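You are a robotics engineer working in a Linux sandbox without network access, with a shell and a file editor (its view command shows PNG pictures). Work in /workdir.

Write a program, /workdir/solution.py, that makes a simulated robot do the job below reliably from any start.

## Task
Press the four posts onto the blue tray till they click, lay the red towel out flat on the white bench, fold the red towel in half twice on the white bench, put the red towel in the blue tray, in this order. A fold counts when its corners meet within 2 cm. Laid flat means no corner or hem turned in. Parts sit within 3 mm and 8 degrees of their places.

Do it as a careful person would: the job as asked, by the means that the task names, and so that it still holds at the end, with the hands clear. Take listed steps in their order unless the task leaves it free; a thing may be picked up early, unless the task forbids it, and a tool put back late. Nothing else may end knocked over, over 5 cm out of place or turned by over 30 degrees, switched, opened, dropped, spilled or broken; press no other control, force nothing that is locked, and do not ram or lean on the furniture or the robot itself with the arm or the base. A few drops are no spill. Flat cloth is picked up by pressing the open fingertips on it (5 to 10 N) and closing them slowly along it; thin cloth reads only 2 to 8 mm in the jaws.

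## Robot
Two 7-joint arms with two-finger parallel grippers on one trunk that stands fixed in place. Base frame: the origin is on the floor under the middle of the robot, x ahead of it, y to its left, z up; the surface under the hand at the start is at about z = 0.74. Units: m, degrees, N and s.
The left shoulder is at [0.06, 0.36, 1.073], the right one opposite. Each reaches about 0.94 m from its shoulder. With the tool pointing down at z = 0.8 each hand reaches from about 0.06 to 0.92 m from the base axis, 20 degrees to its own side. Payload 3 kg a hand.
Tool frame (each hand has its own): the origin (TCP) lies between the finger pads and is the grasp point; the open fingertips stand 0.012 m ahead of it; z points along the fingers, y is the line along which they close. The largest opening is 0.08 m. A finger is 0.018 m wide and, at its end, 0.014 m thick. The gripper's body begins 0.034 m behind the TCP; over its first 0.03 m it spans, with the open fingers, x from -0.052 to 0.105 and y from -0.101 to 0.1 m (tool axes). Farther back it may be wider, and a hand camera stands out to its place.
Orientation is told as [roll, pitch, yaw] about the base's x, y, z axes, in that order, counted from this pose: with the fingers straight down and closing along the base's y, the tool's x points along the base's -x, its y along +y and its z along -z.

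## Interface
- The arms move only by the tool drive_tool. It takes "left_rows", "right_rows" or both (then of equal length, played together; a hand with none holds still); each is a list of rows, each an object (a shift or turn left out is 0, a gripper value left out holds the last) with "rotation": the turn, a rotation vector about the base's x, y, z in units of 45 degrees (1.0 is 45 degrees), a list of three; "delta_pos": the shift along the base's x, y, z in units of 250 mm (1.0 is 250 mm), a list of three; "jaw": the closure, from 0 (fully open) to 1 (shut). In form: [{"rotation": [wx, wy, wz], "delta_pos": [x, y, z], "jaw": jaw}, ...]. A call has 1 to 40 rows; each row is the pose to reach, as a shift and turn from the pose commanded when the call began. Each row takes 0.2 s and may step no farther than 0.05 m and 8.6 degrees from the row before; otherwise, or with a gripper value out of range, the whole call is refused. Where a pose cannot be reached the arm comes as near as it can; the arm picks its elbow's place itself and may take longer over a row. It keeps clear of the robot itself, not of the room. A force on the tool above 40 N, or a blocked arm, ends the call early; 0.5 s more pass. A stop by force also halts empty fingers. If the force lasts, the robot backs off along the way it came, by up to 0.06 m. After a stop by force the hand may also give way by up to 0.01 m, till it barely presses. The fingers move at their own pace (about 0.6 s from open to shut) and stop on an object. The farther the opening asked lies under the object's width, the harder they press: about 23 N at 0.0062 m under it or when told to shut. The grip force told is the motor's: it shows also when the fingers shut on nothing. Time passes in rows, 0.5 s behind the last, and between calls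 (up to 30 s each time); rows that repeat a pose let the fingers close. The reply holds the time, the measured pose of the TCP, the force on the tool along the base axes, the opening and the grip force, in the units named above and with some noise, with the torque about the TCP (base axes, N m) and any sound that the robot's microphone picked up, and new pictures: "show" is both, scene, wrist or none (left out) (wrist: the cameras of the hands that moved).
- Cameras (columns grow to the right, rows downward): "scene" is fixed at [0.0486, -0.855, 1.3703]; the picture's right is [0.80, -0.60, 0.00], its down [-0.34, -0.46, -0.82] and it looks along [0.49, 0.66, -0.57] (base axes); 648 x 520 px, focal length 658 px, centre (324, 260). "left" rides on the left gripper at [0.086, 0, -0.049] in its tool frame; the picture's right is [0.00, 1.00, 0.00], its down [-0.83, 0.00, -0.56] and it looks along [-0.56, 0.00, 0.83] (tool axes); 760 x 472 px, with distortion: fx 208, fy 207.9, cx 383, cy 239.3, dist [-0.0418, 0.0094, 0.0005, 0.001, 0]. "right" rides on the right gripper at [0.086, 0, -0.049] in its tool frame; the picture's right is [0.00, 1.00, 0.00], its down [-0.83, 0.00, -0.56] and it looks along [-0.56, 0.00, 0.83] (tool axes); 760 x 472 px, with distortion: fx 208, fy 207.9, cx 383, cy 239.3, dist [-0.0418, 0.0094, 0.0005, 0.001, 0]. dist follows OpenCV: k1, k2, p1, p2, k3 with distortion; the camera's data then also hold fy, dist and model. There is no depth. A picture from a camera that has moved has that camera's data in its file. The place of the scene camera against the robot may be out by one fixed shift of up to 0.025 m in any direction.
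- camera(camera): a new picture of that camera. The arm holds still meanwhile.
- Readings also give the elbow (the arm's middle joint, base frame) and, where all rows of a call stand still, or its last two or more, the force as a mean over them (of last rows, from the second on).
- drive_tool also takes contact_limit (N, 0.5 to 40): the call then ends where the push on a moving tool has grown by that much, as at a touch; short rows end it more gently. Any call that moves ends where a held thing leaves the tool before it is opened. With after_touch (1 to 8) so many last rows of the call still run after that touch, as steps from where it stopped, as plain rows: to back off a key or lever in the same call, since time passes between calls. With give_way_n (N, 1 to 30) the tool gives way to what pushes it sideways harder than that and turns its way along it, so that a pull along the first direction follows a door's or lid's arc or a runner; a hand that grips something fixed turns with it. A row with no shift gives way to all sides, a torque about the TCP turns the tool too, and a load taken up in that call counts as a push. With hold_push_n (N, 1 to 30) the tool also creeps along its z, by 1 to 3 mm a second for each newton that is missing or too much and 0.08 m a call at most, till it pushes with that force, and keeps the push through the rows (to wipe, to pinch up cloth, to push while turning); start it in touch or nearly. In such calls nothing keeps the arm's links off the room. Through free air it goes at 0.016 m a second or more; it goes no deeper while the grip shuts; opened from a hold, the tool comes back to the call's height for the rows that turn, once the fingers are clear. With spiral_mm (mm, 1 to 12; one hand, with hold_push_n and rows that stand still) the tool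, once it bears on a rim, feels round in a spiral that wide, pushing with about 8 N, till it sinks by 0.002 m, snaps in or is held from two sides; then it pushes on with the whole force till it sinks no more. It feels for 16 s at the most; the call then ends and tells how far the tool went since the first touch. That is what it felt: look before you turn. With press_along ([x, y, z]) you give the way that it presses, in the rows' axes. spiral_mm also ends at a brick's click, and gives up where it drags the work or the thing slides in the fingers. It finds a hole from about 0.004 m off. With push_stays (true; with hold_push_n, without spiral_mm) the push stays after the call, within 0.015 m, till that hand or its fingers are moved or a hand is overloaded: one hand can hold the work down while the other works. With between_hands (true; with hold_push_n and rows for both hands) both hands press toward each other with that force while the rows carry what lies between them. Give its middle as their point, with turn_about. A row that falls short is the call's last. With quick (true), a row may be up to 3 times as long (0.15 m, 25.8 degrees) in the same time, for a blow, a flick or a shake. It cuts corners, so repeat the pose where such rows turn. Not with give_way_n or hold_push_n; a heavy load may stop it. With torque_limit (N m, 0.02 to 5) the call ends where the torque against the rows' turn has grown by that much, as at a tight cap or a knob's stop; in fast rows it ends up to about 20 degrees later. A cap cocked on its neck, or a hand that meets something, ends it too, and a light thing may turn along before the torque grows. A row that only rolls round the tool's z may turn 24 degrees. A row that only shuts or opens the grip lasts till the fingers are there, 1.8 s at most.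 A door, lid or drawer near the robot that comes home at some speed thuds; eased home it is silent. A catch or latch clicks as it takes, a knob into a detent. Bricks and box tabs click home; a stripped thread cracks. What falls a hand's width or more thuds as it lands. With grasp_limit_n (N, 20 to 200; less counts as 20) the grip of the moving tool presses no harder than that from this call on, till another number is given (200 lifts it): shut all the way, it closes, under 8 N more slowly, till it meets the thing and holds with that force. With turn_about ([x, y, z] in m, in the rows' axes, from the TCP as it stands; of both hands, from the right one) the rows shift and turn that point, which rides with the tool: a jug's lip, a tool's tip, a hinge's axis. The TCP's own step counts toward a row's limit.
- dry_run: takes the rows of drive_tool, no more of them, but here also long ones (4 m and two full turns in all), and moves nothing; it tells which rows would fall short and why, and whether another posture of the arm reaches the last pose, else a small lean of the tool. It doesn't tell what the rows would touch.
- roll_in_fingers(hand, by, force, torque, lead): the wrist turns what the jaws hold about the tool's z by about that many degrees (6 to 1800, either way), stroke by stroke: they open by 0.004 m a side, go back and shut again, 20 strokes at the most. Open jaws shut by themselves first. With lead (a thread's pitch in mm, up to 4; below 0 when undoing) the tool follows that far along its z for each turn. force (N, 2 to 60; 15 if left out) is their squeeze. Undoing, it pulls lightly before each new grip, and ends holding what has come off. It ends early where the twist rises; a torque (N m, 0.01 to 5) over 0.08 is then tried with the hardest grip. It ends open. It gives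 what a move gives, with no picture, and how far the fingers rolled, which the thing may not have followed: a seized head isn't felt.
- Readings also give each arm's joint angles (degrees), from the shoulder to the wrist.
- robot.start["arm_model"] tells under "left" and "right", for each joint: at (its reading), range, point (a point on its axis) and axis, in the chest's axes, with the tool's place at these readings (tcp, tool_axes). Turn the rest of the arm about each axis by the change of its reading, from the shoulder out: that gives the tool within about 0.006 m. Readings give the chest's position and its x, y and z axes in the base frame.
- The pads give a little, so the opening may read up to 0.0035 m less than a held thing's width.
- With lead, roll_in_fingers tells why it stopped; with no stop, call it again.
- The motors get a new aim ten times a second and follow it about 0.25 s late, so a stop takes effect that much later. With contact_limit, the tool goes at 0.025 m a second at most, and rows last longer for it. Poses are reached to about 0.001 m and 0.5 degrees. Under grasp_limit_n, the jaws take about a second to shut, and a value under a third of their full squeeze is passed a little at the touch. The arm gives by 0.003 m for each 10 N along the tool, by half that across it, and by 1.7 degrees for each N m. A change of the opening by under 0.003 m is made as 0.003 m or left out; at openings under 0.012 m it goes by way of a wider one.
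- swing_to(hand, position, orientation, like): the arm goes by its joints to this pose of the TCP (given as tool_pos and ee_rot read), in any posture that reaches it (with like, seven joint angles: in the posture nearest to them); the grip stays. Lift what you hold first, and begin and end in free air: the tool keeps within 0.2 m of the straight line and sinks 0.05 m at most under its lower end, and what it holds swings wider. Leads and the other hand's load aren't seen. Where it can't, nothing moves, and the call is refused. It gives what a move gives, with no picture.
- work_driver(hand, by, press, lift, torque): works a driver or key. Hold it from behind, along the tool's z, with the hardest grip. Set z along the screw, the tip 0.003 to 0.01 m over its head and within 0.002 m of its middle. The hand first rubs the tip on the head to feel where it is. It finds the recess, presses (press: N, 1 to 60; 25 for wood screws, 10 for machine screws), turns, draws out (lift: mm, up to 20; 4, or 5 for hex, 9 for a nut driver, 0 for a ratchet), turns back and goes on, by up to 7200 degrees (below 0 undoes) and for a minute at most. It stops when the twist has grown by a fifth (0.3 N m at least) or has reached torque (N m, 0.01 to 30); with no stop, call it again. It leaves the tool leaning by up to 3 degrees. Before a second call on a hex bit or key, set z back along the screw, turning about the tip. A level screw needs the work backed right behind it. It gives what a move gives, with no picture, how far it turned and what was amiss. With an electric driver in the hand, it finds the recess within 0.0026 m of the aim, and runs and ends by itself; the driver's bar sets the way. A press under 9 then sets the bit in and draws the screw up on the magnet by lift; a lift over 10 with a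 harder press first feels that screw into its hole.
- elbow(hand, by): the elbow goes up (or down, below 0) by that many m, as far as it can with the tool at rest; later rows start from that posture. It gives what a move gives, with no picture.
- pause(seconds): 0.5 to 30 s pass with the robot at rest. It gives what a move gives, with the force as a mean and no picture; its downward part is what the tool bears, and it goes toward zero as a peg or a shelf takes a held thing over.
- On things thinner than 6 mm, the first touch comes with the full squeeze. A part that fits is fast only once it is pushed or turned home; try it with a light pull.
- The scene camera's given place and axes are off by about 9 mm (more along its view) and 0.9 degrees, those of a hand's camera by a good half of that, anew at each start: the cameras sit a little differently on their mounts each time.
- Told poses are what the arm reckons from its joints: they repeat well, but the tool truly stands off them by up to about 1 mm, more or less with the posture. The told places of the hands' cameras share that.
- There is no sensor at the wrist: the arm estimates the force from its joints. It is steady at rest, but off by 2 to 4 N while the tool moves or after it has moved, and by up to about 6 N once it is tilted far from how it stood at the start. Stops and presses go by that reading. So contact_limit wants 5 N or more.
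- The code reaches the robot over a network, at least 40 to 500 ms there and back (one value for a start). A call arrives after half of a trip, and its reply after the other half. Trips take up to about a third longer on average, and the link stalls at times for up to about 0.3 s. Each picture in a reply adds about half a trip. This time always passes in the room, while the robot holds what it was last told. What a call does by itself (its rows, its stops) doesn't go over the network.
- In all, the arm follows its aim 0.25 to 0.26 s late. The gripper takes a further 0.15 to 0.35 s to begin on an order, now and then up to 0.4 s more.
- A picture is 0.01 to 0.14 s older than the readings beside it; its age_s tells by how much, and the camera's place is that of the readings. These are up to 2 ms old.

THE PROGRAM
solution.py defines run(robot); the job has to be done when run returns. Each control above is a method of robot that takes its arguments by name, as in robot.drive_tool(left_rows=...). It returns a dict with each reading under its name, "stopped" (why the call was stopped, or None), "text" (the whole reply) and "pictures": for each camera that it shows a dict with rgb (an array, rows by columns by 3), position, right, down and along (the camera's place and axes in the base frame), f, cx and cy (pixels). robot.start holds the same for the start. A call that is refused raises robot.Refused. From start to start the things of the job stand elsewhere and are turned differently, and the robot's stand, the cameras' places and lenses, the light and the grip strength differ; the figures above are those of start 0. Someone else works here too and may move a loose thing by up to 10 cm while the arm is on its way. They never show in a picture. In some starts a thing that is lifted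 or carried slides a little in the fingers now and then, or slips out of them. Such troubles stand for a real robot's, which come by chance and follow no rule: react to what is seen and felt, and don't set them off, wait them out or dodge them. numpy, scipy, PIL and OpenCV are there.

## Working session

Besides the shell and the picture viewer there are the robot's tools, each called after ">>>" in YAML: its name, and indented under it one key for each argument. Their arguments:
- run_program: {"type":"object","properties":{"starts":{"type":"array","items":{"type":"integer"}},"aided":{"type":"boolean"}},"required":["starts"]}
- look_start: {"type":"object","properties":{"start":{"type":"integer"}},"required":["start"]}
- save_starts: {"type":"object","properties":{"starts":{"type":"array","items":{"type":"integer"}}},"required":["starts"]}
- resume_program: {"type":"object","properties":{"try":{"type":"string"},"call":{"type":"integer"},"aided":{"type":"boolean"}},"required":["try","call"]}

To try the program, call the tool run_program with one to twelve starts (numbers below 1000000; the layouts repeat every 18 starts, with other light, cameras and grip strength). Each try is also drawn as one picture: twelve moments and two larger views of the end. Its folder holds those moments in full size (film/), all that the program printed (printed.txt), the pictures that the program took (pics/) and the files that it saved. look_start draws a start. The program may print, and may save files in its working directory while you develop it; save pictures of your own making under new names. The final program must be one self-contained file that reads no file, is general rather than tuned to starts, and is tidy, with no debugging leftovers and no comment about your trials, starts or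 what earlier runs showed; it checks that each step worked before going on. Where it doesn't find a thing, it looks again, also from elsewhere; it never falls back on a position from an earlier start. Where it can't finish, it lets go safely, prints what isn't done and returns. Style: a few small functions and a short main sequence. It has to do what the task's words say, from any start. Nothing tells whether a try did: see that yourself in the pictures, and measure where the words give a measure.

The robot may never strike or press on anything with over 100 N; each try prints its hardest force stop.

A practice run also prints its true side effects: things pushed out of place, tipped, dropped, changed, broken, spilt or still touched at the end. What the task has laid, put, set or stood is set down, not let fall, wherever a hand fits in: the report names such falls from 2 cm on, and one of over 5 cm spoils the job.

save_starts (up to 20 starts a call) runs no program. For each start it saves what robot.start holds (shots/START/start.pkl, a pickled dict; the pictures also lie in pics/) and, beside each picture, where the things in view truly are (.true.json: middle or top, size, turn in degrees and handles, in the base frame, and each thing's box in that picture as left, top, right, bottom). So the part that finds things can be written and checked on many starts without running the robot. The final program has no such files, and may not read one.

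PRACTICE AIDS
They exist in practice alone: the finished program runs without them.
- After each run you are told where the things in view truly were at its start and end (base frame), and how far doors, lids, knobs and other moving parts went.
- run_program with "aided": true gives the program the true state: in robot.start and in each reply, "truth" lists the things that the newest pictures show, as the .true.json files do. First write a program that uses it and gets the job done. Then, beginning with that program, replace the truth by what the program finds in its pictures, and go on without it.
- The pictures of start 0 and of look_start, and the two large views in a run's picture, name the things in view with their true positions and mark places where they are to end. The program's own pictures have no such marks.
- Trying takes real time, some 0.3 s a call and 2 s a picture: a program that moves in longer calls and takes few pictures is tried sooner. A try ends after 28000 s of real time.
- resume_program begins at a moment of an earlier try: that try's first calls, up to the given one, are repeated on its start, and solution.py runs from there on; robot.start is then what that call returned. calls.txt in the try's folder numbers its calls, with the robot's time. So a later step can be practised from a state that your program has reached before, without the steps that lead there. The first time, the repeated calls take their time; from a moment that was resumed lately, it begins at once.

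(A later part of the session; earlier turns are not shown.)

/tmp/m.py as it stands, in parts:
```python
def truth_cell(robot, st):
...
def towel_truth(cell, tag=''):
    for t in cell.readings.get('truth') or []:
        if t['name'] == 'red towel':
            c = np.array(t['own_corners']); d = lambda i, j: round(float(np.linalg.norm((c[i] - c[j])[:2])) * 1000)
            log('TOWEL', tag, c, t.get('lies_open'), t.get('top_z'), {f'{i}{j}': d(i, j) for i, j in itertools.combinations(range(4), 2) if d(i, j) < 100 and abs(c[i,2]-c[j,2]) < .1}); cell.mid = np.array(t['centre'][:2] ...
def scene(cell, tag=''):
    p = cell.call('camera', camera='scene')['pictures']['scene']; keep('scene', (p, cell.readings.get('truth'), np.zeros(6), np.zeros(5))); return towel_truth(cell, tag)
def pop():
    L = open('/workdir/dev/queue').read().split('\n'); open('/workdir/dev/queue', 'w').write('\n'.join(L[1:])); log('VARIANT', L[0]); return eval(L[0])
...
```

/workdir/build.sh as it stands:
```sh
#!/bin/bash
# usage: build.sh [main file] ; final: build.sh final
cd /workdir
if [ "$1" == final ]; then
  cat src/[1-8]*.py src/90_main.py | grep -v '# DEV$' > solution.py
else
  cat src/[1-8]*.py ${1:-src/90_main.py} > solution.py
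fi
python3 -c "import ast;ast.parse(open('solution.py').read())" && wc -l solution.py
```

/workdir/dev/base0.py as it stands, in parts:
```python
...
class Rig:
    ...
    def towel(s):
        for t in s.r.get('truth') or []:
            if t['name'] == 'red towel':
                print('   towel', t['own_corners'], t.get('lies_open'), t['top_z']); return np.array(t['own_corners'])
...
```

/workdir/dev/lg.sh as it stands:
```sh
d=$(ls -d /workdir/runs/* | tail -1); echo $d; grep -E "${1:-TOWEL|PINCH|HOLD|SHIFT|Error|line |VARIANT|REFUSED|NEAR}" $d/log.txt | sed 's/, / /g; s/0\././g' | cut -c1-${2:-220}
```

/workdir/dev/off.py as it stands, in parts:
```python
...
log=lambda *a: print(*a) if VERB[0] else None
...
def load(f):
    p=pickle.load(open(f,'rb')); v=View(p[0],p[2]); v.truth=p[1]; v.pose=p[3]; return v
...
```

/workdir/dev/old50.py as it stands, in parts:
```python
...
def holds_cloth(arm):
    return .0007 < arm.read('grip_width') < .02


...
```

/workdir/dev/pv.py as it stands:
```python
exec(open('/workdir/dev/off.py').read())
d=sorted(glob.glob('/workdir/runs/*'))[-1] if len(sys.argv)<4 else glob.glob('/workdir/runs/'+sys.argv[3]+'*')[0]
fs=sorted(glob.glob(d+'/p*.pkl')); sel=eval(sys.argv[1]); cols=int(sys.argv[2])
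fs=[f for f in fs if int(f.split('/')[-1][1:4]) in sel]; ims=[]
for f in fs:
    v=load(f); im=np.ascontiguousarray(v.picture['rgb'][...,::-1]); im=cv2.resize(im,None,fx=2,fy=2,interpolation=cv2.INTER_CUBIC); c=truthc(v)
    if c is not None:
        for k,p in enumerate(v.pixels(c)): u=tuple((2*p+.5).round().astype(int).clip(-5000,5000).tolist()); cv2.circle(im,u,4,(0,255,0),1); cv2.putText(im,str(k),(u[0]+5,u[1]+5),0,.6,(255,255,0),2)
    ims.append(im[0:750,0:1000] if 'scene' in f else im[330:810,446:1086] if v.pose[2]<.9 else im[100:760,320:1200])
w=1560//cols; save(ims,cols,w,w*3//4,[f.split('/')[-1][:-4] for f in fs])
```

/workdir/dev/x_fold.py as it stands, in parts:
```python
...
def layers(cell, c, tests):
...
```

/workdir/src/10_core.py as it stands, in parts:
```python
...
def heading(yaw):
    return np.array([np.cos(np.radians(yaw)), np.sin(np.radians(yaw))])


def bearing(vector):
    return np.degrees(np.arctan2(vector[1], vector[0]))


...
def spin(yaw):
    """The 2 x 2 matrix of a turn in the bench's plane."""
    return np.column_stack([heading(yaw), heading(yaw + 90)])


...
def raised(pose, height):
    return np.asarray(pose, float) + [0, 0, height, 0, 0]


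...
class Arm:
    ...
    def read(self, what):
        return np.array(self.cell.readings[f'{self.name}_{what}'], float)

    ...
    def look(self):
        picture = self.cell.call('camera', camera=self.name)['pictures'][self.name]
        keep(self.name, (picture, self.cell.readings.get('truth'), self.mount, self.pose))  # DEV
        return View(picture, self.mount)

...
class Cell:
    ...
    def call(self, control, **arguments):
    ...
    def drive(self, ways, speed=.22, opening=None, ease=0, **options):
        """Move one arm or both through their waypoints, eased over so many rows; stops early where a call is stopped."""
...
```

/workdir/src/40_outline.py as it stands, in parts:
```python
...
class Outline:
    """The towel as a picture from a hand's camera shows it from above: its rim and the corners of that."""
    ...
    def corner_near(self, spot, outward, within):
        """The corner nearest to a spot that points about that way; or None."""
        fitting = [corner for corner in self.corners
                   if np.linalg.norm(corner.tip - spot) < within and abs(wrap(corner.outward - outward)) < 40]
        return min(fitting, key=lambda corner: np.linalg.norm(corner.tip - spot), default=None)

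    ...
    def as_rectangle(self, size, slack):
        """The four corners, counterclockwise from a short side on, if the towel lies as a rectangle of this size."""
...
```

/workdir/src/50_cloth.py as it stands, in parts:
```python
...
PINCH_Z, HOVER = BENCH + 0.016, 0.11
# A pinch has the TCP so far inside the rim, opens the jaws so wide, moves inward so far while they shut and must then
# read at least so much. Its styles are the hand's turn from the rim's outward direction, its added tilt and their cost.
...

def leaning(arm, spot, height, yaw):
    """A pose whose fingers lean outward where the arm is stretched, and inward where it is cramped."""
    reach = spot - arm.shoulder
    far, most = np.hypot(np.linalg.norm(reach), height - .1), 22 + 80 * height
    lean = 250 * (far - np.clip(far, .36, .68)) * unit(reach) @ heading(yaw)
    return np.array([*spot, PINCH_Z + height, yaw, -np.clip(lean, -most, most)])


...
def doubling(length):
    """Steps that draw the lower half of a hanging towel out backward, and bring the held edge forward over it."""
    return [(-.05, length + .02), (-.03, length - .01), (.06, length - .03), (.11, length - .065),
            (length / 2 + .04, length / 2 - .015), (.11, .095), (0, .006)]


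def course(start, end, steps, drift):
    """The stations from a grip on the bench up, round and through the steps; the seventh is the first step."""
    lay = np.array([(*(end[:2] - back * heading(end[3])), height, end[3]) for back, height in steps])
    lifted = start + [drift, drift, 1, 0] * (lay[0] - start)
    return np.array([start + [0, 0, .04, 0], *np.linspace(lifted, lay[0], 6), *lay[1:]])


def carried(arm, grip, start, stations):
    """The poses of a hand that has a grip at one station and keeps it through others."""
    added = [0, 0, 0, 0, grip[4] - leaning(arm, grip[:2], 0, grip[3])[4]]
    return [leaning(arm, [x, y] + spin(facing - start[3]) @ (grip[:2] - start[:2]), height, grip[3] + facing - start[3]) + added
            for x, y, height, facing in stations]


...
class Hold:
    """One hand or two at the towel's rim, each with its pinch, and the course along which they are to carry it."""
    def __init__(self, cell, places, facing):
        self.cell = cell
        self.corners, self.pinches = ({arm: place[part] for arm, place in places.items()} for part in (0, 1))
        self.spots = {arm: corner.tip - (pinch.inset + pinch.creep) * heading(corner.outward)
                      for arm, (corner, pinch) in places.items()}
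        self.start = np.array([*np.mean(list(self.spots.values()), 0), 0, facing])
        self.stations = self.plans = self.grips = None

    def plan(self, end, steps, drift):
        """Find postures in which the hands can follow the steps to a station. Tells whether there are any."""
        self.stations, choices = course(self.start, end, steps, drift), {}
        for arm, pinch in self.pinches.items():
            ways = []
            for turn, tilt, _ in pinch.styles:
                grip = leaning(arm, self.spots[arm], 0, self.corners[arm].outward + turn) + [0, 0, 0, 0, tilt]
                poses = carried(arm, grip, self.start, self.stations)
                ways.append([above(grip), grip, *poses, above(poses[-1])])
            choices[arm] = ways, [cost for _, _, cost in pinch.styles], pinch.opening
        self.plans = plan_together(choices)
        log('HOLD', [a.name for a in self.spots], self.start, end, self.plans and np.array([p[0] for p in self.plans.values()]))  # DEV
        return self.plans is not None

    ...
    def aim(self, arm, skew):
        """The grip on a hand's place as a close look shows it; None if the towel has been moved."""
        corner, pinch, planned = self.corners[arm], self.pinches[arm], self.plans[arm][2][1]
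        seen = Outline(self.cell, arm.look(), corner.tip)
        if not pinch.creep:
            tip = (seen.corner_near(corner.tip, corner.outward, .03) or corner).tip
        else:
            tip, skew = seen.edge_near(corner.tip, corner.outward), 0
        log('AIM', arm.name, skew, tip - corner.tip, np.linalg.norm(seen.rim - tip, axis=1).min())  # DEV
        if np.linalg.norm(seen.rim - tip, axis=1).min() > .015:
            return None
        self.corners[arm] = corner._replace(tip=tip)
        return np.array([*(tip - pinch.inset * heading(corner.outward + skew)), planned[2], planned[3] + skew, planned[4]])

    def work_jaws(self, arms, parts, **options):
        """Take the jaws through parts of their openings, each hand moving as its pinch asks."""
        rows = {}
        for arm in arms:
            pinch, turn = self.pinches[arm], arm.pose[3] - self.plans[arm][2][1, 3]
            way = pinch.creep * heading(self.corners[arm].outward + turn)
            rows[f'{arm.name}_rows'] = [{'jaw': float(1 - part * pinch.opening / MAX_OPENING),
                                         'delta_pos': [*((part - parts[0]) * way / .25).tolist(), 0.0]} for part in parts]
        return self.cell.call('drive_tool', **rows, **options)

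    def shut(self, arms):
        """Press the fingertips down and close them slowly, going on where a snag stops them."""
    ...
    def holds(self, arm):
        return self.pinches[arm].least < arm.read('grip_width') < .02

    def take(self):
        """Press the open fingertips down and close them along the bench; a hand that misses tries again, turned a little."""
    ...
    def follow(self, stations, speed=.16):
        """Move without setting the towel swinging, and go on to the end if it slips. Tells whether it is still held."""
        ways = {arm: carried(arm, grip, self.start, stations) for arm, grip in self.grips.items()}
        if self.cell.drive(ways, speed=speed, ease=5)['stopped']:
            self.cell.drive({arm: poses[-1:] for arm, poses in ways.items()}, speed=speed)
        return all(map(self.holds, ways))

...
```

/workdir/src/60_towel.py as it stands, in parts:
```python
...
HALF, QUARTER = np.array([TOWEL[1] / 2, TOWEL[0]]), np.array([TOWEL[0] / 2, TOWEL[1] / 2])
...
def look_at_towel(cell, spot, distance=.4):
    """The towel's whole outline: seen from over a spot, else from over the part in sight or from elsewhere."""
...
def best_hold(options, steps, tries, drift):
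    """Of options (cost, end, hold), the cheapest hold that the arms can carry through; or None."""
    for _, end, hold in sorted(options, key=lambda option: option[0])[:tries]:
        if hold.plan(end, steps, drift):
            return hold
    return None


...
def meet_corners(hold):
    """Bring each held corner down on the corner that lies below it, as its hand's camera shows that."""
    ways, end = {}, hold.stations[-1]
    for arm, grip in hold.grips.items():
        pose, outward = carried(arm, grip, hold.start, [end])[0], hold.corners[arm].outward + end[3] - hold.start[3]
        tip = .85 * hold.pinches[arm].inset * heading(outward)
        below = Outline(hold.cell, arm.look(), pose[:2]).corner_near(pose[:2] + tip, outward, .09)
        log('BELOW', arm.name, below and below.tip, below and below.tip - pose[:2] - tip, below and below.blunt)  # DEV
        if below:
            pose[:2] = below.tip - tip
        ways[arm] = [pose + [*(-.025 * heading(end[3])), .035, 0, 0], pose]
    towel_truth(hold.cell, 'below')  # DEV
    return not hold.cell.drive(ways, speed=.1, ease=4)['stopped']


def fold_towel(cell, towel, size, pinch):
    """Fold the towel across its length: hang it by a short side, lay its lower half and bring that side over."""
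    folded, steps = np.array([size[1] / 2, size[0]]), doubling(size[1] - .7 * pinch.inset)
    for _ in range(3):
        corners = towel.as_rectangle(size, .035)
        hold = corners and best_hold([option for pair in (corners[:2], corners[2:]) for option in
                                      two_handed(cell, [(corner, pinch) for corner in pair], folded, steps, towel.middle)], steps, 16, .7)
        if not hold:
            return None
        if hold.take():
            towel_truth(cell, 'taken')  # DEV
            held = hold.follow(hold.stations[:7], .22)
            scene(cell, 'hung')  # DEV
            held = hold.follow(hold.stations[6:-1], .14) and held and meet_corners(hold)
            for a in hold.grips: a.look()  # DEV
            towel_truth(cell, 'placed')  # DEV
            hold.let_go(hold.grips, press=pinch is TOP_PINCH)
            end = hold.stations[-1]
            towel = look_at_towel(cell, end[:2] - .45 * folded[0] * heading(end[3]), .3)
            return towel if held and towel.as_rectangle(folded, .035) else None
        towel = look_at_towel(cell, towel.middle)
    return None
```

```bash
cd /workdir; bash dev/lg.sh 'REL|TOWEL' 260 | head -70; cat dev/tA.py; cat dev/off.py; cat dev/all.sh
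```

```text
/workdir/runs/047_start1
   2 TOWEL start [[.754 -.036 .741] [.401 -.031 .741] [.403 -.027 .761] [.746 -.037 .745]] .5 .761 {'03': 8 '12': 4}
  11 REL ---- right [0 3] -1 .012 .05 .056 2 10 0 [89.0 -8.6767]
  12 TOWEL  [[.754 -.036 .741] [.401 -.031 .741] [.403 -.027 .761] [.746 -.037 .745]] .5 .761 {'03': 8 '12': 4}
  12 REL before [[4 -1 1] [-4 1 5]] h 125.7 w .036 Fz .5 M -.15
  27 REL pressed 15.1 [-2.7 -2.9 9.7] .23
  51 TOWEL  [[.704 -.03 .742] [.404 -.035 .741] [.406 -.03 .761] [.705 -.017 .769]] .48 .769 {'03': 13 '12': 5}
  51 REL closed [[-46 -6 2] [-45 -19 29]] h 15.4 w .0068 Fz 7.9 M .12
  66 TOWEL  [[.676 -.005 .826] [.404 -.035 .741] [.406 -.03 .761] [.674 .008 .854]] .44 .854 {'03': 13 '12': 5}
  66 REL lifted [[-75 -30 86] [-77 -43 114]] h 99.9 w .0036 Fz .2 M .28
  99 TOWEL  [[.739 -.035 .741] [.404 -.035 .741] [.406 -.03 .761] [.739 -.028 .765]] .5 .765 {'03': 7 '12': 5}
  99 REL away [[-11 -1 1] [-11 -8 25]] h 76.0 w .0565 Fz .7 M .11
 103 TOWEL start [[.739 -.035 .741] [.404 -.035 .741] [.406 -.03 .761] [.739 -.028 .765]] .5 .765 {'03': 7 '12': 5}
 106 REL ---- right [1 2] 179 .012 .05 .056 2 10 0 [89.0 .0]
 107 TOWEL  [[.739 -.035 .741] [.404 -.035 .741] [.406 -.03 .761] [.739 -.028 .765]] .5 .765 {'03': 7 '12': 5}
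 107 REL before [[1 3 1] [-1 -3 21]] h 125.5 w .0565 Fz .5 M -.18
 124 REL pressed 13.9 [-.8 -2.1 1.1] -.28
 140 TOWEL  [[.744 -.037 .741] [.455 -.028 .742] [.438 -.024 .771] [.737 -.032 .762]] .47 .78 {'03': 9 '12': 17}
 140 REL closed [[-50 -5 2] [-33 -9 31]] h 14.5 w .0068 Fz 9.0 M -.02
 155 TOWEL  [[.744 -.037 .741] [.48 -.004 .828] [.467 -.004 .858] [.737 -.032 .762]] .44 .869 {'03': 9 '12': 13}
 155 REL lifted [[-74 -30 88] [-61 -30 118]] h 101.7 w .0032 Fz .0 M .11
 191 TOWEL  [[.745 -.037 .741] [.446 -.028 .741] [.412 -.021 .782] [.738 -.032 .762]] .49 .782 {'03': 9 '12': 35}
 191 REL away [[-41 -5 1] [-7 -12 42]] h 75.9 w .0562 Fz -.8 M -.21
 194 TOWEL start [[.745 -.037 .741] [.446 -.028 .741] [.412 -.021 .782] [.738 -.032 .762]] .49 .782 {'03': 9 '12': 35}
 199 REL ---- left [] 179 .012 .05 .056 2 10 0 [269.0 15.0]
 200 TOWEL  [[.745 -.037 .741] [.446 -.028 .741] [.412 -.021 .782] [.738 -.032 .762]] .49 .782 {'03': 9 '12': 35}
 200 REL before [] h 125.8 w .0356 Fz -.6 M -.15
 213 REL pressed 15.1 [-2.8 -.6 1.6] -.38
 234 TOWEL  [[.746 -.032 .741] [.444 -.006 .741] [.392 -.016 .754] [.738 -.028 .76]] .48 .763 {'03': 9 '12': 53}
 234 REL closed [] h 15.3 w .0029 Fz 8.8 M -.03
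 249 TOWEL  [[.746 -.032 .741] [.444 -.005 .741] [.391 -.012 .751] [.738 -.028 .76]] .45 .846 {'03': 9 '12': 53}
 249 REL lifted [] h 103.7 w .0025 Fz -2.7 M -.07
 273 TOWEL  [[.746 -.032 .741] [.444 -.006 .741] [.392 -.019 .753] [.738 -.028 .76]] .49 .76 {'03': 9 '12': 54}
 273 REL away [] h 75.6 w .0554 Fz -2.2 M -.02
 276 TOWEL start [[.746 -.032 .741] [.444 -.006 .741] [.392 -.019 .753] [.738 -.028 .76]] .49 .76 {'03': 9 '12': 54}
 283 REL ---- right [0 3] -1 .012 .05 .056 3 10 4 [89.0 -8.3935]
 284 TOWEL  [[.746 -.032 .741] [.444 -.006 .741] [.392 -.019 .753] [.738 -.028 .76]] .49 .76 {'03': 9 '12': 54}
 284 REL before [[4 2 1] [-4 -2 20]] h 125.6 w .0562 Fz -.3 M .13
 293 REL pressed 15.5 [-5.2 -5.6 9.8] -.03
 310 TOWEL  [[.694 -.028 .744] [.448 -.01 .741] [.398 -.028 .75] [.7 -.012 .772]] .47 .772 {'03': 17 '12': 53}
 310 REL closed [[-48 -1 4] [-42 -17 32]] h 15.6 w .0036 Fz 9.4 M .21
 321 TOWEL  [[.668 -.004 .828] [.448 -.011 .741] [.398 -.028 .751] [.672 .012 .856]] .43 .856 {'03': 16 '12': 53}
 321 REL lifted [[-74 -25 88] [-71 -41 116]] h 99.3 w .0036 Fz -.1 M .31
 353 TOWEL  [[.737 -.035 .741] [.448 -.011 .741] [.4 -.032 .747] [.736 -.026 .758]] .48 .758 {'03': 9 '12': 52}
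 353 REL away [[-5 5 1] [-6 -4 18]] h 74.8 w .0562 Fz -.2 M .15
exec(open('/workdir/dev/off.py').read())
import os
towel_truth=lambda *a:None
class Fake(Outline):
    def __init__(s,mid,facing,size):
        s.middle=mid; sg=np.array([(1,-1),(1,1),(-1,1),(-1,-1)])
        s.corners=[Corner(mid+spin(facing)@(g*size/2),facing+bearing(g),0,1) for g in sg]
        s.rim=np.array([c.tip for c in s.corners]); s.area=np.prod(size)
def after(hold,size,rng): e=hold.stations[-1]; return Fake(e[:2]-(size[0]/2-.015)*heading(e[3])+rng.uniform(-.012,.012,2),e[3]+rng.uniform(-3,3),size)
def desc(h): return 'none' if not h else '%.2f %.2f %4.0f>%.2f %.2f %4.0f %s'%(*h.start[[0,1,3]],*h.stations[-1][[0,1,3]],[round(float(p[0]),1) for p in h.plans.values()])
def explain(options,steps,drift,n=3):
    if not os.environ.get('WHY'): return
    for cost,end,h in sorted(options,key=lambda o:o[0])[:n]:
        print('   option %.1f'%cost,h.start.round(2),end.round(2),{a.name:s.round(2).tolist() for a,s in h.spots.items()})
        st_=course(h.start,end,steps,drift)
        for arm,spot in h.spots.items():
            ways=[]
            for turn,tilt,_ in h.pinches[arm].styles:
                grip=leaning(arm,spot,0,h.corners[arm].outward+turn)+[0,0,0,0,tilt]; poses=carried(arm,grip,h.start,st_)
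                ways.append([above(grip),grip,*poses,above(poses[-1])])
            why(arm,ways,h.pinches[arm].opening,1)
        VERB[0]=1; h.plan(end,steps,drift); VERB[0]=0
def chain(st,seed):
    rng=np.random.default_rng(seed*100+st)
    c=mkcell(st); c.end=tr(st,'white bench')[0]['top'][1]+.615; c.fitted=[0,1,2,3]; t0=time.time()
    side=(180,0)[seed%2]; line='%2d f%.2f y%.2f %3d'%(st,c.front,c.tray[1],side)
    t=Fake(np.array([max(c.front+.2,.56) if side else .5,c.tray[1]+.48]),side+rng.uniform(-15,15),TOWEL); steps=trailing(.336)
    O=two_handed(c,[(k,ANY_PINCH) for k in t.corners[:2]],TOWEL,steps,t.middle); h=best_hold(O,steps,4,.7); line+=' | '+desc(h)
    if not h: print(line); return explain(O,steps,.7,2)
    t=after(h,TOWEL,rng)
    for size in (TOWEL,):
        folded=np.array([size[1]/2,size[0]]); steps=doubling(size[1]-.014); k=t.as_rectangle(size,.03)
        O=[o for pair in (k[:2],k[2:]) for o in two_handed(c,[(q,TOP_PINCH) for q in pair],folded,steps,t.middle)]; h=best_hold(O,steps,16,.7); line+=' | '+desc(h)
        if not h: print(line); return explain(O,steps,.7,3)
        t=after(h,folded,rng)
    print(line,'%.0fs'%(time.time()-t0))
if __name__=='__main__':
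  for st in map(int,sys.argv[1:]):
    for seed in eval(os.environ.get('SEEDS','0,1')): chain(st,seed)
import glob,json,sys
exec(''.join(open(f).read() for f in sorted(glob.glob('/workdir/src/[1-8]*.py'))))
np.set_printoptions(precision=4,suppress=True,linewidth=200)
log=lambda *a: print(*a) if VERB[0] else None
VERB=[0]
def tr(st,name):
    for c in ('scene','right','left'):
        T=[t for t in json.load(open(f'/workdir/shots/{st%18}/pics/000_{c}.true.json'))['things'] if t['name']==name]
        if T: return T
class Rb: pass
def mkcell(st):
    r=Rb(); r.start=pickle.load(open(f'/workdir/shots/{st%18}/start.pkl','rb')); c=Cell(r)
    T=tr(st,'blue tray')[0]; c.tray=np.array([*T['centre'][:2],T['yaw']]); B=tr(st,'white bench')[0]['top']
    c.front=B[0]-.338; c.end=c.tray[1]+BENCH_LEFT
    L=tr(st,'leaflet'); c.leaflet=np.array([L[0]['centre'][0]-.095,L[0]['centre'][1],L[0]['yaw']+90]) if L else None
    if c.leaflet is None: c.leaflet=np.array([c.front+.46,B[1]-.32,0])
    return c
def load(f):
    p=pickle.load(open(f,'rb')); v=View(p[0],p[2]); v.truth=p[1]; v.pose=p[3]; return v
def why(arm,ways,opening=.04,n=3):
    ways=np.array([[w[0],*w] for w in ways],float); W=np.repeat(ways,len(POSTURES),0); seeds=np.tile(POSTURES,(len(ways),1))
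    seeds[:,0]-=arm.side*bearing((W[:,0,:2]-arm.shoulder).T)
    q,alive=arm.inverse(W[:,0],seeds,rounds=20); P=densify(W,.04,12); out=[]; worst=np.zeros(len(W)); wi=[None]*len(W)
    for k in range(P.shape[1]):
        if not alive.any(): break
        idx=np.where(alive)[0]; q[idx],ok=arm.inverse(P[idx,k],q[idx]); d=arm.discomfort(q[idx],opening,alone=True)
        for i,o,dd in zip(idx,ok,d):
            c,r=arm.spheres(q[i][None],opening); g=(arm.cell.clearance(c)-r)[0]
            info=(k,P.shape[1],P[i,k].round(2).tolist(),q[i].round().tolist(),'reach' if not o else 'gap %d %.3f'%(g.argmin(),g.min()))
            if not o or np.isinf(dd): alive[i]=False; out.append(info)
            elif dd>worst[i]: worst[i]=dd; wi[i]=info
    print(arm.name,'alive',alive.sum())
    for o in sorted(out,key=lambda o:-o[0])[:3*n:3]: print('   dies',o)
    for i in sorted(np.where(alive)[0],key=lambda i:worst[i])[:1]: print('   best',worst[i].round(2),wi[i])
import sys; sys.path.insert(0,'/workdir/dev'); from mont import mont
def truthc(v):
    for t in v.truth or []:
        if t['name']=='red towel': return np.array(t['own_corners'])
def rect(v,mid,half,px,z=.742):
    half=np.zeros(2)+half
    im=v.sample(level_grid(mid[0]-np.arange(-half[0],half[0],px),mid[1]-np.arange(-half[1],half[1],px),z))
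    im=np.ascontiguousarray(np.clip(im*200/max(np.percentile(im,85),1),0,255).astype(np.uint8)[...,::-1])
    return im,(lambda p: tuple(int(round(a)) for a in ((np.array(mid[:2])-np.array(p[:2])+half)/px)[::-1]))
def marks(im,to,v):
    c=truthc(v)
    if c is not None:
        for k,p in enumerate(c):
            u=to(v.spots(v.pixels(p),.742)[0]); cv2.circle(im,u,3,(0,255,0),1); cv2.putText(im,str(k),(u[0]+4,u[1]+4),0,.45,(255,0,0),1)
def fingers(im,to,x,y,yaw,op):
    for s in (-1,1):
        P=[to(np.array([x,y])+spin(yaw)@[a,s*b]) for a,b in ((-.009,op/2),(.009,op/2),(.009,op/2+.014),(-.009,op/2+.014))]
        cv2.polylines(im,[np.array(P)],True,(255,0,0),1)
def save(ims,cols,w,h,labels=None): cv2.imwrite('/workdir/v/a.png',mont(ims,cols,w,h,labels))
cd /workdir; (python3 $1 0 1 2 3 4 5 6 7 8 > /tmp/a.txt &  python3 $1 9 10 11 12 13 14 15 16 17 > /tmp/b.txt; wait); cat /tmp/a.txt /tmp/b.txt
```

```bash
cd /workdir; cat src/30_posts.py | head -80; grep -h "TOWEL seen" runs/046_start17/log.txt runs/046_start4/log.txt runs/046_start5/log.txt | sed 's/, / /g; s/0\././g' | cut -c1-200
```

```text
# ---------------------------------------------------------------- looking round

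def first(things):
    return next((thing for thing in things if thing is not None), None)


def overviews(arm, ys):
    """Pictures from high over the front of the bench, taken as they are asked for."""
    for y in ys:
        if arm.swing([[(.42, y, 1.08, 0, 15)]]) is not None:
            yield arm.look()


def locate_tray(cell):
    """Look for the tray with the right hand, from over its last place and then from elsewhere."""
    for view in overviews(cell.right, np.array([0, .15, -.15, .3]) + (-.3 if cell.tray is None else cell.tray[1])):
        tray, cell.leaflet = find_tray(view), first([find_leaflet(view), cell.leaflet])
        if tray is not None:
            if cell.tray is not None:
                tray[2] = cell.tray[2] + wrap(2 * (tray[2] - cell.tray[2])) / 2
            cell.tray = tray
            log('tray', tray, 'leaflet', cell.leaflet)  # DEV
            return view
    raise Unfinished('the tray was not found')


def survey(cell):
    """Find the tray, the leaflet and the bench's edge, and correct both cameras on the posts."""
    views = [View(cell.robot.start['pictures'][name]) for name in ('right', 'left', 'scene')]
    cell.tray, cell.leaflet = first(map(find_tray, views)), first(map(find_leaflet, views[:2]))
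    if cell.tray is not None:
        cell.left.park()
    view = locate_tray(cell)
    if cell.leaflet is None:
        closer = (cell.right.look_at(cell.tray[:2] + [.2, y], .4) for y in (.1, 0))
        cell.leaflet = first(map(find_leaflet, filter(None, closer)))
    cell.front, cell.end = find_front(view, cell.tray[1] + .2), cell.tray[1] + BENCH_LEFT
    x, y = np.mean([post[:2] for post, _, _ in find_posts(cell, view)] or [cell.tray[:2] + [0, .3]], 0)
    views = {}
    for arm in (cell.left, cell.right):
        arm.other.park()
        views[arm] = list(overviews(arm, [y + .1 * arm.side]))
        for yaw, tilt, z in ((-60, 10, .92), (60, 10, .92), (0, 30, 1.0)):
            ways = [[(*([min(x, reach), y] + .03 * heading(yaw)), z, yaw, tilt)] for reach in (.62, .55, .48)]
            if arm.swing(ways, extra=[0, 1, 2]) is not None:
                views[arm].append(arm.look())
    cell.loose = calibrate(cell, views)
    cell.heap = first(find_heap(cell, view) for view in views[cell.left])
    locate_tray(cell)


# ---------------------------------------------------------------- the posts

# A lying post is taken with the hand leaning toward its socket; a quarter turn then stands it on the socket.
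PICK_TILT, FIT_TILT = -27, 63
GRIP_HEIGHT, GRIP_BACK, POST_OPENING = 0.0165, 0.0065, 0.042
AXIS_OFFSET, SOCKET_DROP = GRIP_HEIGHT - POST_RADIUS, GRIP_BACK + POST_LENGTH / 2
# Grips are (tilt, turn from the post's axis); a post that is hemmed in is taken by its ends.
FIT_GRIP, ANY_GRIP = [(PICK_TILT, 0)], list(itertools.product((10, -10, -27, 30), (0, 180)))
END_GRIP = list(itertools.product((0, 20, -20), (90, -90)))


def way_down(pose):
    return [raised(pose, height) for height in (.15, .07, 0)]


def way_to_post(cell, post, tilt=PICK_TILT, flip=0):
    spot = post[:2] - GRIP_BACK * heading(post[2]) * abs(heading(flip)[0])
    return way_down([*spot, floor_at(cell, post[:2]) + GRIP_HEIGHT, post[2] + flip, tilt])


def opening_for(flip):
    return POST_OPENING if abs(heading(flip)[0]) > .5 else .074


def holds_post(arm):
    return arm.read('grip_force') > 5 and arm.read('grip_width') > .0155


def take_post(cell, arm, post, way):
 391 TOWEL seen [[.515 .097 .741] [.583 .152 .741] [.638 .227 .779] [.589 .356 .741]] .24 .802 {'01': 87 '12': 93}
 744 TOWEL seen [[.512 .172 .741] [.495 -.049 .749] [.443 .305 .741] [.592 .511 .749]] .47 .775 {}
1099 TOWEL seen [[.461 .086 .747] [.683 -.146 .741] [.515 .325 .742] [.813 .418 .755]] .58 .773 {}
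1421 TOWEL seen [[.353 -.045 .743] [.693 -.093 .751] [.664 .382 .741] [.435 .435 .741]] .87 .775 {}
1773 TOWEL seen [[.342 -.034 .743] [.678 -.121 .751] [.785 .38 .741] [.478 .433 .743]] .92 .766 {}
2070 TOWEL seen [[.345 -.029 .744] [.674 -.124 .75] [.797 .373 .741] [.477 .437 .741]] .93 .769 {}
2490 TOWEL seen [[.507 .322 .748] [.423 -.005 .743] [.401 -.005 .741] [.5 .332 .745]] .5 .76 {'03': 12 '12': 22}
 391 TOWEL seen [[.472 .2 .741] [.563 .257 .741] [.611 .254 .785] [.595 .44 .741]] .24 .809 {'12': 48}
 774 TOWEL seen [[.528 .231 .741] [.466 .101 .741] [.495 .406 .741] [.433 .66 .744]] .48 .782 {}
1011 TOWEL seen [[.629 .11 .741] [.462 .059 .741] [.367 .549 .741] [.715 .601 .741]] .85 .761 {}
1508 TOWEL seen [[.683 .101 .745] [.469 .058 .741] [.371 .549 .741] [.715 .599 .743]] .87 .759 {}
1803 TOWEL seen [[.688 .107 .741] [.413 .082 .741] [.364 .581 .741] [.705 .6 .741]] .93 .758 {}
1987 TOWEL seen [[.699 .098 .741] [.41 .08 .741] [.354 .578 .741] [.701 .583 .756]] .92 .76 {}
2186 TOWEL seen [[.685 .064 .741] [.354 .071 .741] [.343 .569 .748] [.693 .576 .744]] .96 .754 {}
2460 TOWEL seen [[.371 .122 .743] [.461 .443 .744] [.45 .462 .744] [.363 .118 .741]] .5 .758 {'03': 9 '12': 22}
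 473 TOWEL seen [[.369 .116 .741] [.396 .18 .741] [.481 .158 .79] [.476 .283 .741]] .2 .805 {'01': 69 '12': 88}
 882 TOWEL seen [[.436 .14 .747] [.426 .035 .748] [.51 .467 .741] [.514 .532 .741]] .41 .783 {'23': 65}
1387 TOWEL seen [[.424 .206 .744] [.658 .002 .743] [.542 .459 .742] [.736 .507 .741]] .54 .765 {}
1766 TOWEL seen [[.308 .012 .746] [.651 -.018 .749] [.685 .49 .741] [.402 .449 .741]] .91 .76 {}
2136 TOWEL seen [[.313 .06 .747] [.643 -.009 .749] [.77 .475 .746] [.467 .501 .741]] .95 .755 {}
2424 TOWEL seen [[.303 .08 .747] [.636 -.006 .748] [.776 .478 .746] [.475 .516 .741]] .95 .755 {}
2615 TOWEL seen [[.312 .068 .747] [.646 -.003 .745] [.774 .477 .746] [.475 .514 .741]] .95 .757 {}
2775 TOWEL seen [[.322 .059 .747] [.655 .041 .741] [.773 .48 .748] [.46 .519 .744]] .93 .765 {}
2914 TOWEL seen [[.316 .058 .747] [.633 .027 .749] [.765 .483 .749] [.451 .519 .745]] .93 .757 {}
```

```bash
cd /workdir; cp src/50_cloth.py dev/y50.py; cp src/60_towel.py dev/y60.py; python3 - <<'E'
import re
s=open('src/50_cloth.py').read()
a=s.index("# A pinch has the TCP"); b=s.index("def leaning")
s=s[:a]+'''# A pinch has the TCP at these places (outward, leftward) from a corner's tip as the jaws are open and shut. Its styles
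# are the hand's turn from the outward direction, its added tilt and their cost.
# Fingers that start on the cloth take its top layer only; one that starts beside it scoops up all layers.
Pinch = namedtuple('Pinch', 'open shut opening styles')
ANY_PINCH = Pinch((-.02, 0), (-.02, 0), .04, [(flip + skew, 0, abs(skew) / 25) for flip in (0, 180) for skew in (0, -30, 30, -60, 60)])
TOP_PINCH = Pinch((-.02, 0), (-.02, 0), .04, [(180 + skew, tilt, abs(skew) / 30 - tilt / 30) for skew in (0, 25, -25, 45, -45) for tilt in (0, -15)])


def scoop(slant, depth=.05, aside=.012):
    """A pinch across the edge that faces so far from the outward direction: one finger holds the cloth, the other sweeps it in."""
    opening, side = depth + .006, np.sign(slant)
    ends = [spin(slant) @ [part * opening - depth, side * aside] for part in (.5, 0)]
    turns = [slant + 90 * side] if side else [-90, 90]
    return Pinch(*ends, opening, [(turn, tilt, abs(tilt) / 25) for turn in turns for tilt in (0, -15, 15)])


'''+s[b:]
s=s.replace('''        self.spots = {arm: corner.tip - (pinch.inset + pinch.creep) * heading(corner.outward)
                      for arm, (corner, pinch) in places.items()}
''','''        self.spots = {arm: corner.tip + spin(corner.outward) @ pinch.shut for arm, (corner, pinch) in places.items()}
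''')
s=s.replace('''    def plan(self, end, steps, drift):
        """Find postures in which the hands can follow the steps to a station. Tells whether there are any."""
        self.stations, choices = course(self.start, end, steps, drift), {}
''','''    def plan(self, stations):
        """Find postures in which the hands can go through the stations. Tells whether there are any."""
        self.stations, choices = stations, {}
''')
s=s.replace("self.start, end, self.plans and","self.start, stations[-1], self.plans and")
s=s.replace('''        if not pinch.creep:
            tip''','''        if corner.blunt is not None:
            tip''')
s=s.replace("return np.array([*(tip - pinch.inset * heading(corner.outward + skew)), planned[2]","return np.array([*(tip + spin(corner.outward + skew) @ pinch.open), planned[2]")
s=s.replace('''            way = pinch.creep * heading(self.corners[arm].outward + turn)
''','''            way = spin(self.corners[arm].outward + turn) @ np.subtract(pinch.open, pinch.shut)
''')
s=s.replace("return self.pinches[arm].least < arm.read('grip_width') < .02","return .0007 < arm.read('grip_width') < .02")
open('src/50_cloth.py','w').write(s)
s=open('src/60_towel.py').read()
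s=s.replace("if hold.plan(end, steps, drift):","if hold.plan(course(hold.start, end, steps, drift)):")
s=s.replace("tip = .85 * hold.pinches[arm].inset * heading(outward)","tip = -.85 * spin(outward) @ hold.pinches[arm].shut")
s=s.replace("doubling(size[1] - .7 * pinch.inset)","doubling(size[1] - .014)")
open('src/60_towel.py','w').write(s)
E
cat > dev/x8.py <<'E'
def setup(robot):
    cell = truth_cell(robot, 1); cell.fitted = [0, 1, 2, 3]; cell.leaflet = np.array([.825, -.185, 2])
    cell.left.mount = pickle.load(open('/workdir/runs/010_start1/p028_left.pkl', 'rb'))[2]; cell.right.mount = pickle.load(open('/workdir/runs/010_start1/p019_right.pkl', 'rb'))[2]
    return cell
def truth(cell, tag, pic=False):
    if pic: return scene(cell, tag)
    cell.call('camera', camera='scene'); return towel_truth(cell, tag)
def experiment(robot):
    cell = setup(robot); f, k = pop(); f(cell, **k)
def looks(hold, tag):
    for a in hold.plans: a.look()
    return towel_truth(hold.cell, tag)
def over(cell, size, facing, depth=.05, aside=.012, gap=.008, pull=0., sweep=.06, low=None):
    towel_truth(cell); towel = look_at_towel(cell, cell.mid, .3 if size is HALF else .4); k = towel.as_rectangle(size, .035)
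    pair = max((k[:2], k[2:]), key=lambda p: (p[0].tip + p[1].tip) @ heading(facing)); facing = bearing(pair[1].tip - pair[0].tip) - 90
    places = [(pair[0]._replace(outward=facing - 45), scoop(45, depth, aside)), (pair[1]._replace(outward=facing + 45), scoop(-45, depth, aside))]
    places.sort(key=lambda p: p[0].tip[1] + .5 * p[0].tip[0])
    hold = Hold(cell, dict(zip((cell.right, cell.left), places)), facing); L = size[1]; R = L / 2 - depth
    def st(ahead, h): return [*(hold.start[:2] - ahead * heading(facing)), h, facing]
    f = .035 - pull
    S = np.array([st(0, .03), st(-pull, R - .015), st(f + .4 * R, .8 * R), st(f + R - .035, .045), st(f + R, gap), st(f + R + sweep, gap)])
    assert hold.plan(S) and hold.take()
    looks(hold, 'taken'); hold.follow(S[:2], .14); scene(cell, 'up'); hold.follow(S[2:4], .14); c = looks(hold, 'near')
    ways = {}
    for arm, grip in hold.grips.items():
        pose = carried(arm, grip, hold.start, S[4:5])[0]; side = np.sign((pose[:2] - S[4, :2]) @ heading(facing + 90)) * heading(facing + 90)
        want = pose[:2] - depth * heading(facing) + aside * side
        b = Outline(cell, arm.look(), pose[:2]).corner_near(want, bearing(side - heading(facing)), .09); log('BELOW', arm.name, b and b.tip, b and b.tip - want)
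        if b: pose[:2] += b.tip - want
        ways[arm] = [pose]
    cell.drive(ways, speed=.08, ease=3); looks(hold, 'down')
    hold.work_jaws(hold.grips, [0, .3, .6]) if low is None else cell.drive({a: [a.pose] * 3 for a in ways}, opening=low); looks(hold, 'opened')
    if sweep: cell.drive({a: [a.pose - [*(sweep * heading(facing)), 0, 0, 0]] for a in ways}, speed=.06)
    cell.drive({a: [raised(a.pose, .035), raised(a.pose, .08) + [*(sweep * .7 * heading(facing)), 0, 0, 0]] for a in ways}, speed=.12); looks(hold, 'away')
    look_at_towel(cell, S[3, :2], .28)
E
echo "over, dict(size=HALF, facing=0, low=.03)" > dev/queue; cat dev/x_base.py dev/x8.py > /tmp/m.py; ./build.sh /tmp/m.py
cat > dev/tC.py <<'E'
exec(open('/workdir/dev/off.py').read())
for s in (45,-45,0): print(scoop(s))
E
python3 dev/tC.py
```

```text
1337 solution.py
Pinch(open=array([-0.024 , -0.0071]), shut=array([-0.0438, -0.0269]), opening=0.056, styles=[(np.int64(135), 0, 0.0), (np.int64(135), -15, 0.6), (np.int64(135), 15, 0.6)])
Pinch(open=array([-0.024 ,  0.0071]), shut=array([-0.0438,  0.0269]), opening=0.056, styles=[(np.int64(-135), 0, 0.0), (np.int64(-135), -15, 0.6), (np.int64(-135), 15, 0.6)])
Pinch(open=array([-0.022,  0.   ]), shut=array([-0.05,  0.  ]), opening=0.056, styles=[(-90, 0, 0.0), (-90, -15, 0.6), (-90, 15, 0.6), (90, 0, 0.0), (90, -15, 0.6), (90, 15, 0.6)])
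```

>>> resume_program:
  try: "040_start1"
  call: 184
  aided: true

```text
start 1: the program ran to its end; ended at 418 s after 37 calls; force stops 0; side effects: none; picture: runs/048_start1/film.png
truly, at the start (base frame, m): blue tray middle [0.63, -0.227, 0.755], turned 88.0 degrees; yellow post middle [0.491, 0.0, 0.75], turned -133.0 degrees; yellow post middle [0.749, 0.073, 0.75], turned 139.0 degrees; yellow post middle [0.622, 0.064, 0.75], turned -41.0 degrees; yellow post middle [0.4, -0.058, 0.75], turned 81.0 degrees; red towel middle [0.621, 0.287, 0.761], its own corners [[0.538, 0.173, 0.741], [0.605, 0.211, 0.742], [0.756, 0.262, 0.741], [0.588, 0.446, 0.741]], 24% lying open; white bench top [0.693, 0.17, 0.74], turned 90.0 degrees; towel tray top [0.63, -0.227, 0.745], turned 88.0 degrees; leaflet middle [0.914, -0.182, 0.873], turned -89.0 degrees
truly, at the end (base frame, m): blue tray middle [0.631, -0.226, 0.755], turned 88.0 degrees; yellow post middle [0.782, -0.344, 0.784], turned -139.0 degrees; yellow post middle [0.474, -0.336, 0.784], turned 48.0 degrees; yellow post middle [0.48, -0.108, 0.784], turned 119.0 degrees; yellow post middle [0.788, -0.116, 0.784], turned 138.0 degrees; red towel middle [0.51, 0.08, 0.745], its own corners [[0.436, -0.02, 0.767], [0.392, -0.026, 0.741], [0.389, -0.018, 0.756], [0.431, -0.014, 0.744]], 28% lying open; white bench top [0.693, 0.17, 0.74], turned 90.0 degrees; towel tray top [0.631, -0.226, 0.745], turned 88.0 degrees; leaflet middle [0.914, -0.182, 0.873], turned -89.0 degrees
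```

```bash
cd /workdir; bash dev/lg.sh 'TOWEL|PINCH|BELOW|HOLD|kept|Error|  t ' 200; python3 dev/pv.py 'range(4,20)' 4
```

```text
/workdir/runs/048_start1
   1 TOWEL  [[.754 -.036 .741] [.401 -.031 .741] [.403 -.027 .761] [.746 -.037 .745]] .5 .761 {'03': 8 '12': 4}
   4   t 378.3 left [.6555 .0922 .9577 -.3 24.8] F [-1.2 -1.0 -.3] w .0356 .1 q [23.0 4.0 -2.0 73.0 1.0 9.0 18.0]
   5 kept 1 left
   7   t 379.6 left [.6569 .0922 1.0068 -.3 24.8] F [.1 -.7 -.4] w .0356 .0 q [2.0 39.0 2.0 69.0 8.0 96.0 21.0]
   9 kept 2 left
   9 TOWEL seen [[.754 -.036 .741] [.401 -.031 .741] [.403 -.027 .761] [.746 -.037 .745]] .5 .761 {'03': 8 '12': 4}
   9 HOLD ['right' 'left'] [.7056 .0914 .0 -2.0271] [.4857 .0992 .008 -2.0271] [.6 .2939]
  14   t 383.0 left [.7106 .2095 .8652 -92.0 -.2] F [.2 .3 -.1] w .0356 .0 q [-3.0 37.0 18.0 10.0 -15.0 46.0 -7.0]
  19   t 385.8 right [.7015 -.0104 .8656 88.0 8.9] F [-1.1 -1.4 1.1] w .036 .1 q [21.0 5.0 13.0 73.0 -2.0 64.0 -48.0]
  21 kept 3 right
  23 kept 4 left
  25   t 387.6 left [.7107 .2101 .8659 -91.9 -.2] F [.7 -.5 .3] w .0558 .0 q [-4.0 37.0 18.0 10.0 -15.0 46.0 -7.0]
  25   t 387.6 right [.7026 -.0105 .8657 87.9 8.8] F [.2 -1.2 .5] w .0558 .0 q [21.0 5.0 13.0 73.0 -2.0 64.0 -48.0]
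  30   t 389.6 left [.7367 .2068 .7613 -91.9 -.2] F [-.3 1.2 -.1] w .0558 .0 q [-.0 52.0 15.0 89.0 -18.0 41.0 -69.0]
  30   t 389.6 right [.7307 -.0233 .762 87.9 8.8] F [-1.2 -1.5 1.1] w .0558 .2 q [22.0 65.0 11.0 62.0 -21.0 6.0 -5.0]
  59   t 393.1 left [.7103 .2066 .7539 -91.8 -.1] F [2.4 -.3 8.2] w .0068 6.0 q [-.0 49.0 15.0 96.0 -19.0 37.0 -68.0]
  59   t 393.1 right [.7043 -.0241 .7562 88.0 8.8] F [.7 .0 5.7] w .0032 37.3 q [21.0 6.0 11.0 72.0 -21.0 55.0 -48.0]
  66   t 394.1 left [.7103 .2066 .7539 -91.8 -.1] F [2.3 -.2 8.3] w .0068 5.9 q [-.0 49.0 15.0 96.0 -19.0 37.0 -68.0]
  66   t 394.1 right [.7043 -.0241 .7562 88.0 8.8] F [.5 -.2 5.8] w .0032 37.4 q [21.0 6.0 11.0 72.0 -21.0 55.0 -48.0]
  76   t 395.1 left [.7086 .2076 .7609 -91.9 .1] F [1.5 .1 -.4] w .0065 5.4 q [-1.0 48.0 15.0 97.0 -18.0 38.0 -68.0]
  76   t 395.1 right [.7027 -.0249 .7637 88.0 9.0] F [.0 .1 -.1] w .0032 36.8 q [21.0 59.0 11.0 73.0 -21.0 55.0 -48.0]
  76 PINCH ['right' 'left'] [.0032 .0065]
  78 kept 5 right
  82 kept 6 left
  82 TOWEL taken [[.704 -.023 .748] [.405 -.031 .741] [.406 -.025 .761] [.703 -.018 .767]] .46 .775 {'03': 5 '12': 6}
 107   t 397.9 left [.7094 .2063 .8657 -91.9 -.1] F [1.1 -1.2 -1.9] w .0065 4.6 q [-3.0 36.0 18.0 10.0 -15.0 46.0 -69.0]
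 107   t 397.9 right [.7017 -.0229 .8664 88.0 9.5] F [-1.0 -.7 -.1] w .0032 37.3 q [21.0 49.0 12.0 76.0 -2.0 63.0 -48.0]
 111 kept 7 scene
 111 TOWEL up [[.703 -.022 .851] [.438 -.034 .741] [.441 -.03 .76] [.702 -.016 .87]] .41 .878 {'03': 6 '12': 5}
 135   t 401.1 left [.585 .2107 .8019 -92.4 .1] F [.8 -1.4 -1.1] w .0065 5.1 q [-3.0 28.0 18.0 127.0 -18.0 27.0 -64.0]
 135   t 401.1 right [.5764 -.0195 .8011 88.2 15.3] F [.6 -.8 1.1] w .0032 37.6 q [26.0 4.0 12.0 102.0 -25.0 51.0 -35.0]
 137 kept 8 right
 140 kept 9 left
 140 TOWEL near [[.577 -.02 .785] [.438 -.034 .741] [.441 -.03 .76] [.577 -.012 .804]] .3 .813 {'03': 8 '12': 5}
 143 kept 10 right
 143 BELOW right [.4282 -.0223] [-.063 .0061]
 147 kept 11 left
 147 BELOW left [.4362 .2042] [-.064 -.0219]
 176   t 404.7 left [.4856 .1908 .7637 -91.9 .0] F [1.3 .4 1.2] w .0065 4.8 q [4.0 25.0 13.0 142.0 -24.0 14.0 -53.0]
 176   t 404.7 right [.479 -.0117 .7648 87.7 15.3] F [1.4 -.2 1.7] w .0032 36.6 q [3.0 36.0 12.0 117.0 -28.0 42.0 -25.0]
 178 kept 12 right
 182 kept 13 left
 182 TOWEL down [[.48 -.013 .749] [.397 -.028 .741] [.4 -.024 .76] [.479 -.005 .768]] .27 .775 {'01': 84 '02': 81 '03': 8 '12': 5 '13': 85 '23': 81}
 193   t 406.4 left [.4857 .1909 .7637 -91.9 .0] F [1.2 .3 1.1] w .0306 .1 q [4.0 25.0 13.0 142.0 -24.0 14.0 -53.0]
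 193   t 406.4 right [.4785 -.0124 .7638 87.7 15.3] F [.0 -.3 1.2] w .0302 .1 q [3.0 36.0 12.0 117.0 -28.0 42.0 -25.0]
 195 kept 14 right
 198 kept 15 left
 198 TOWEL opened [[.486 -.009 .771] [.397 -.028 .741] [.4 -.025 .759] [.468 .002 .778]] .28 .779 {'01': 91 '02': 87 '03': 21 '12': 4 '13': 77 '23': 73}
 217   t 408.7 left [.4255 .1931 .7643 -91.9 .0] F [1.1 .2 -1.1] w .0306 .0 q [8.0 21.0 11.0 152.0 -27.0 8.0 -47.0]
 217   t 408.7 right [.4188 -.0099 .7641 87.7 15.3] F [.4 -.9 1.7] w .0302 .2 q [32.0 31.0 13.0 126.0 -28.0 39.0 -19.0]
 225   t 41.4 left [.4679 .1921 .844 -91.9 .0] F [-.2 -2.5 -.2] w .0306 .1 q [-4.0 1.0 25.0 148.0 -1.0 23.0 -62.0]
 225   t 41.4 right [.4603 -.012 .8441 87.6 15.3] F [-1.0 -.7 -.5] w .0302 .2 q [28.0 24.0 16.0 122.0 -23.0 48.0 -27.0]
 227 kept 16 right
 228 kept 17 left
 228 TOWEL away [[.436 -.02 .767] [.392 -.026 .741] [.389 -.018 .756] [.431 -.014 .744]] .28 .782 {'01': 44 '02': 47 '03': 8 '12': 9 '13': 41 '23': 42}
 232   t 413.1 right [.4205 -.2775 1.0495 .0 15.1] F [-.4 -.4 .5] w .0302 .1 q [11.0 -21.0 .0 142.0 3.0 74.0 1.0]
 238   t 416.0 left [.6573 .096 .9374 .1 25.1] F [.0 -.1 -.7] w .0306 .0 q [3.0 43.0 -14.0 74.0 17.0 89.0 15.0]
 239 kept 18 left
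 242   t 417.6 left [.5851 .0813 .9869 .0 25.1] F [.4 -.6 -.1] w .0306 .1 q [36.0 27.0 -13.0 92.0 15.0 86.0 18.0]
 243 kept 19 left
 243 TOWEL seen [[.436 -.02 .767] [.392 -.026 .741] [.389 -.018 .756] [.431 -.014 .744]] .28 .782 {'01': 44 '02': 47 '03': 8 '12': 9 '13': 41 '23': 42}
```

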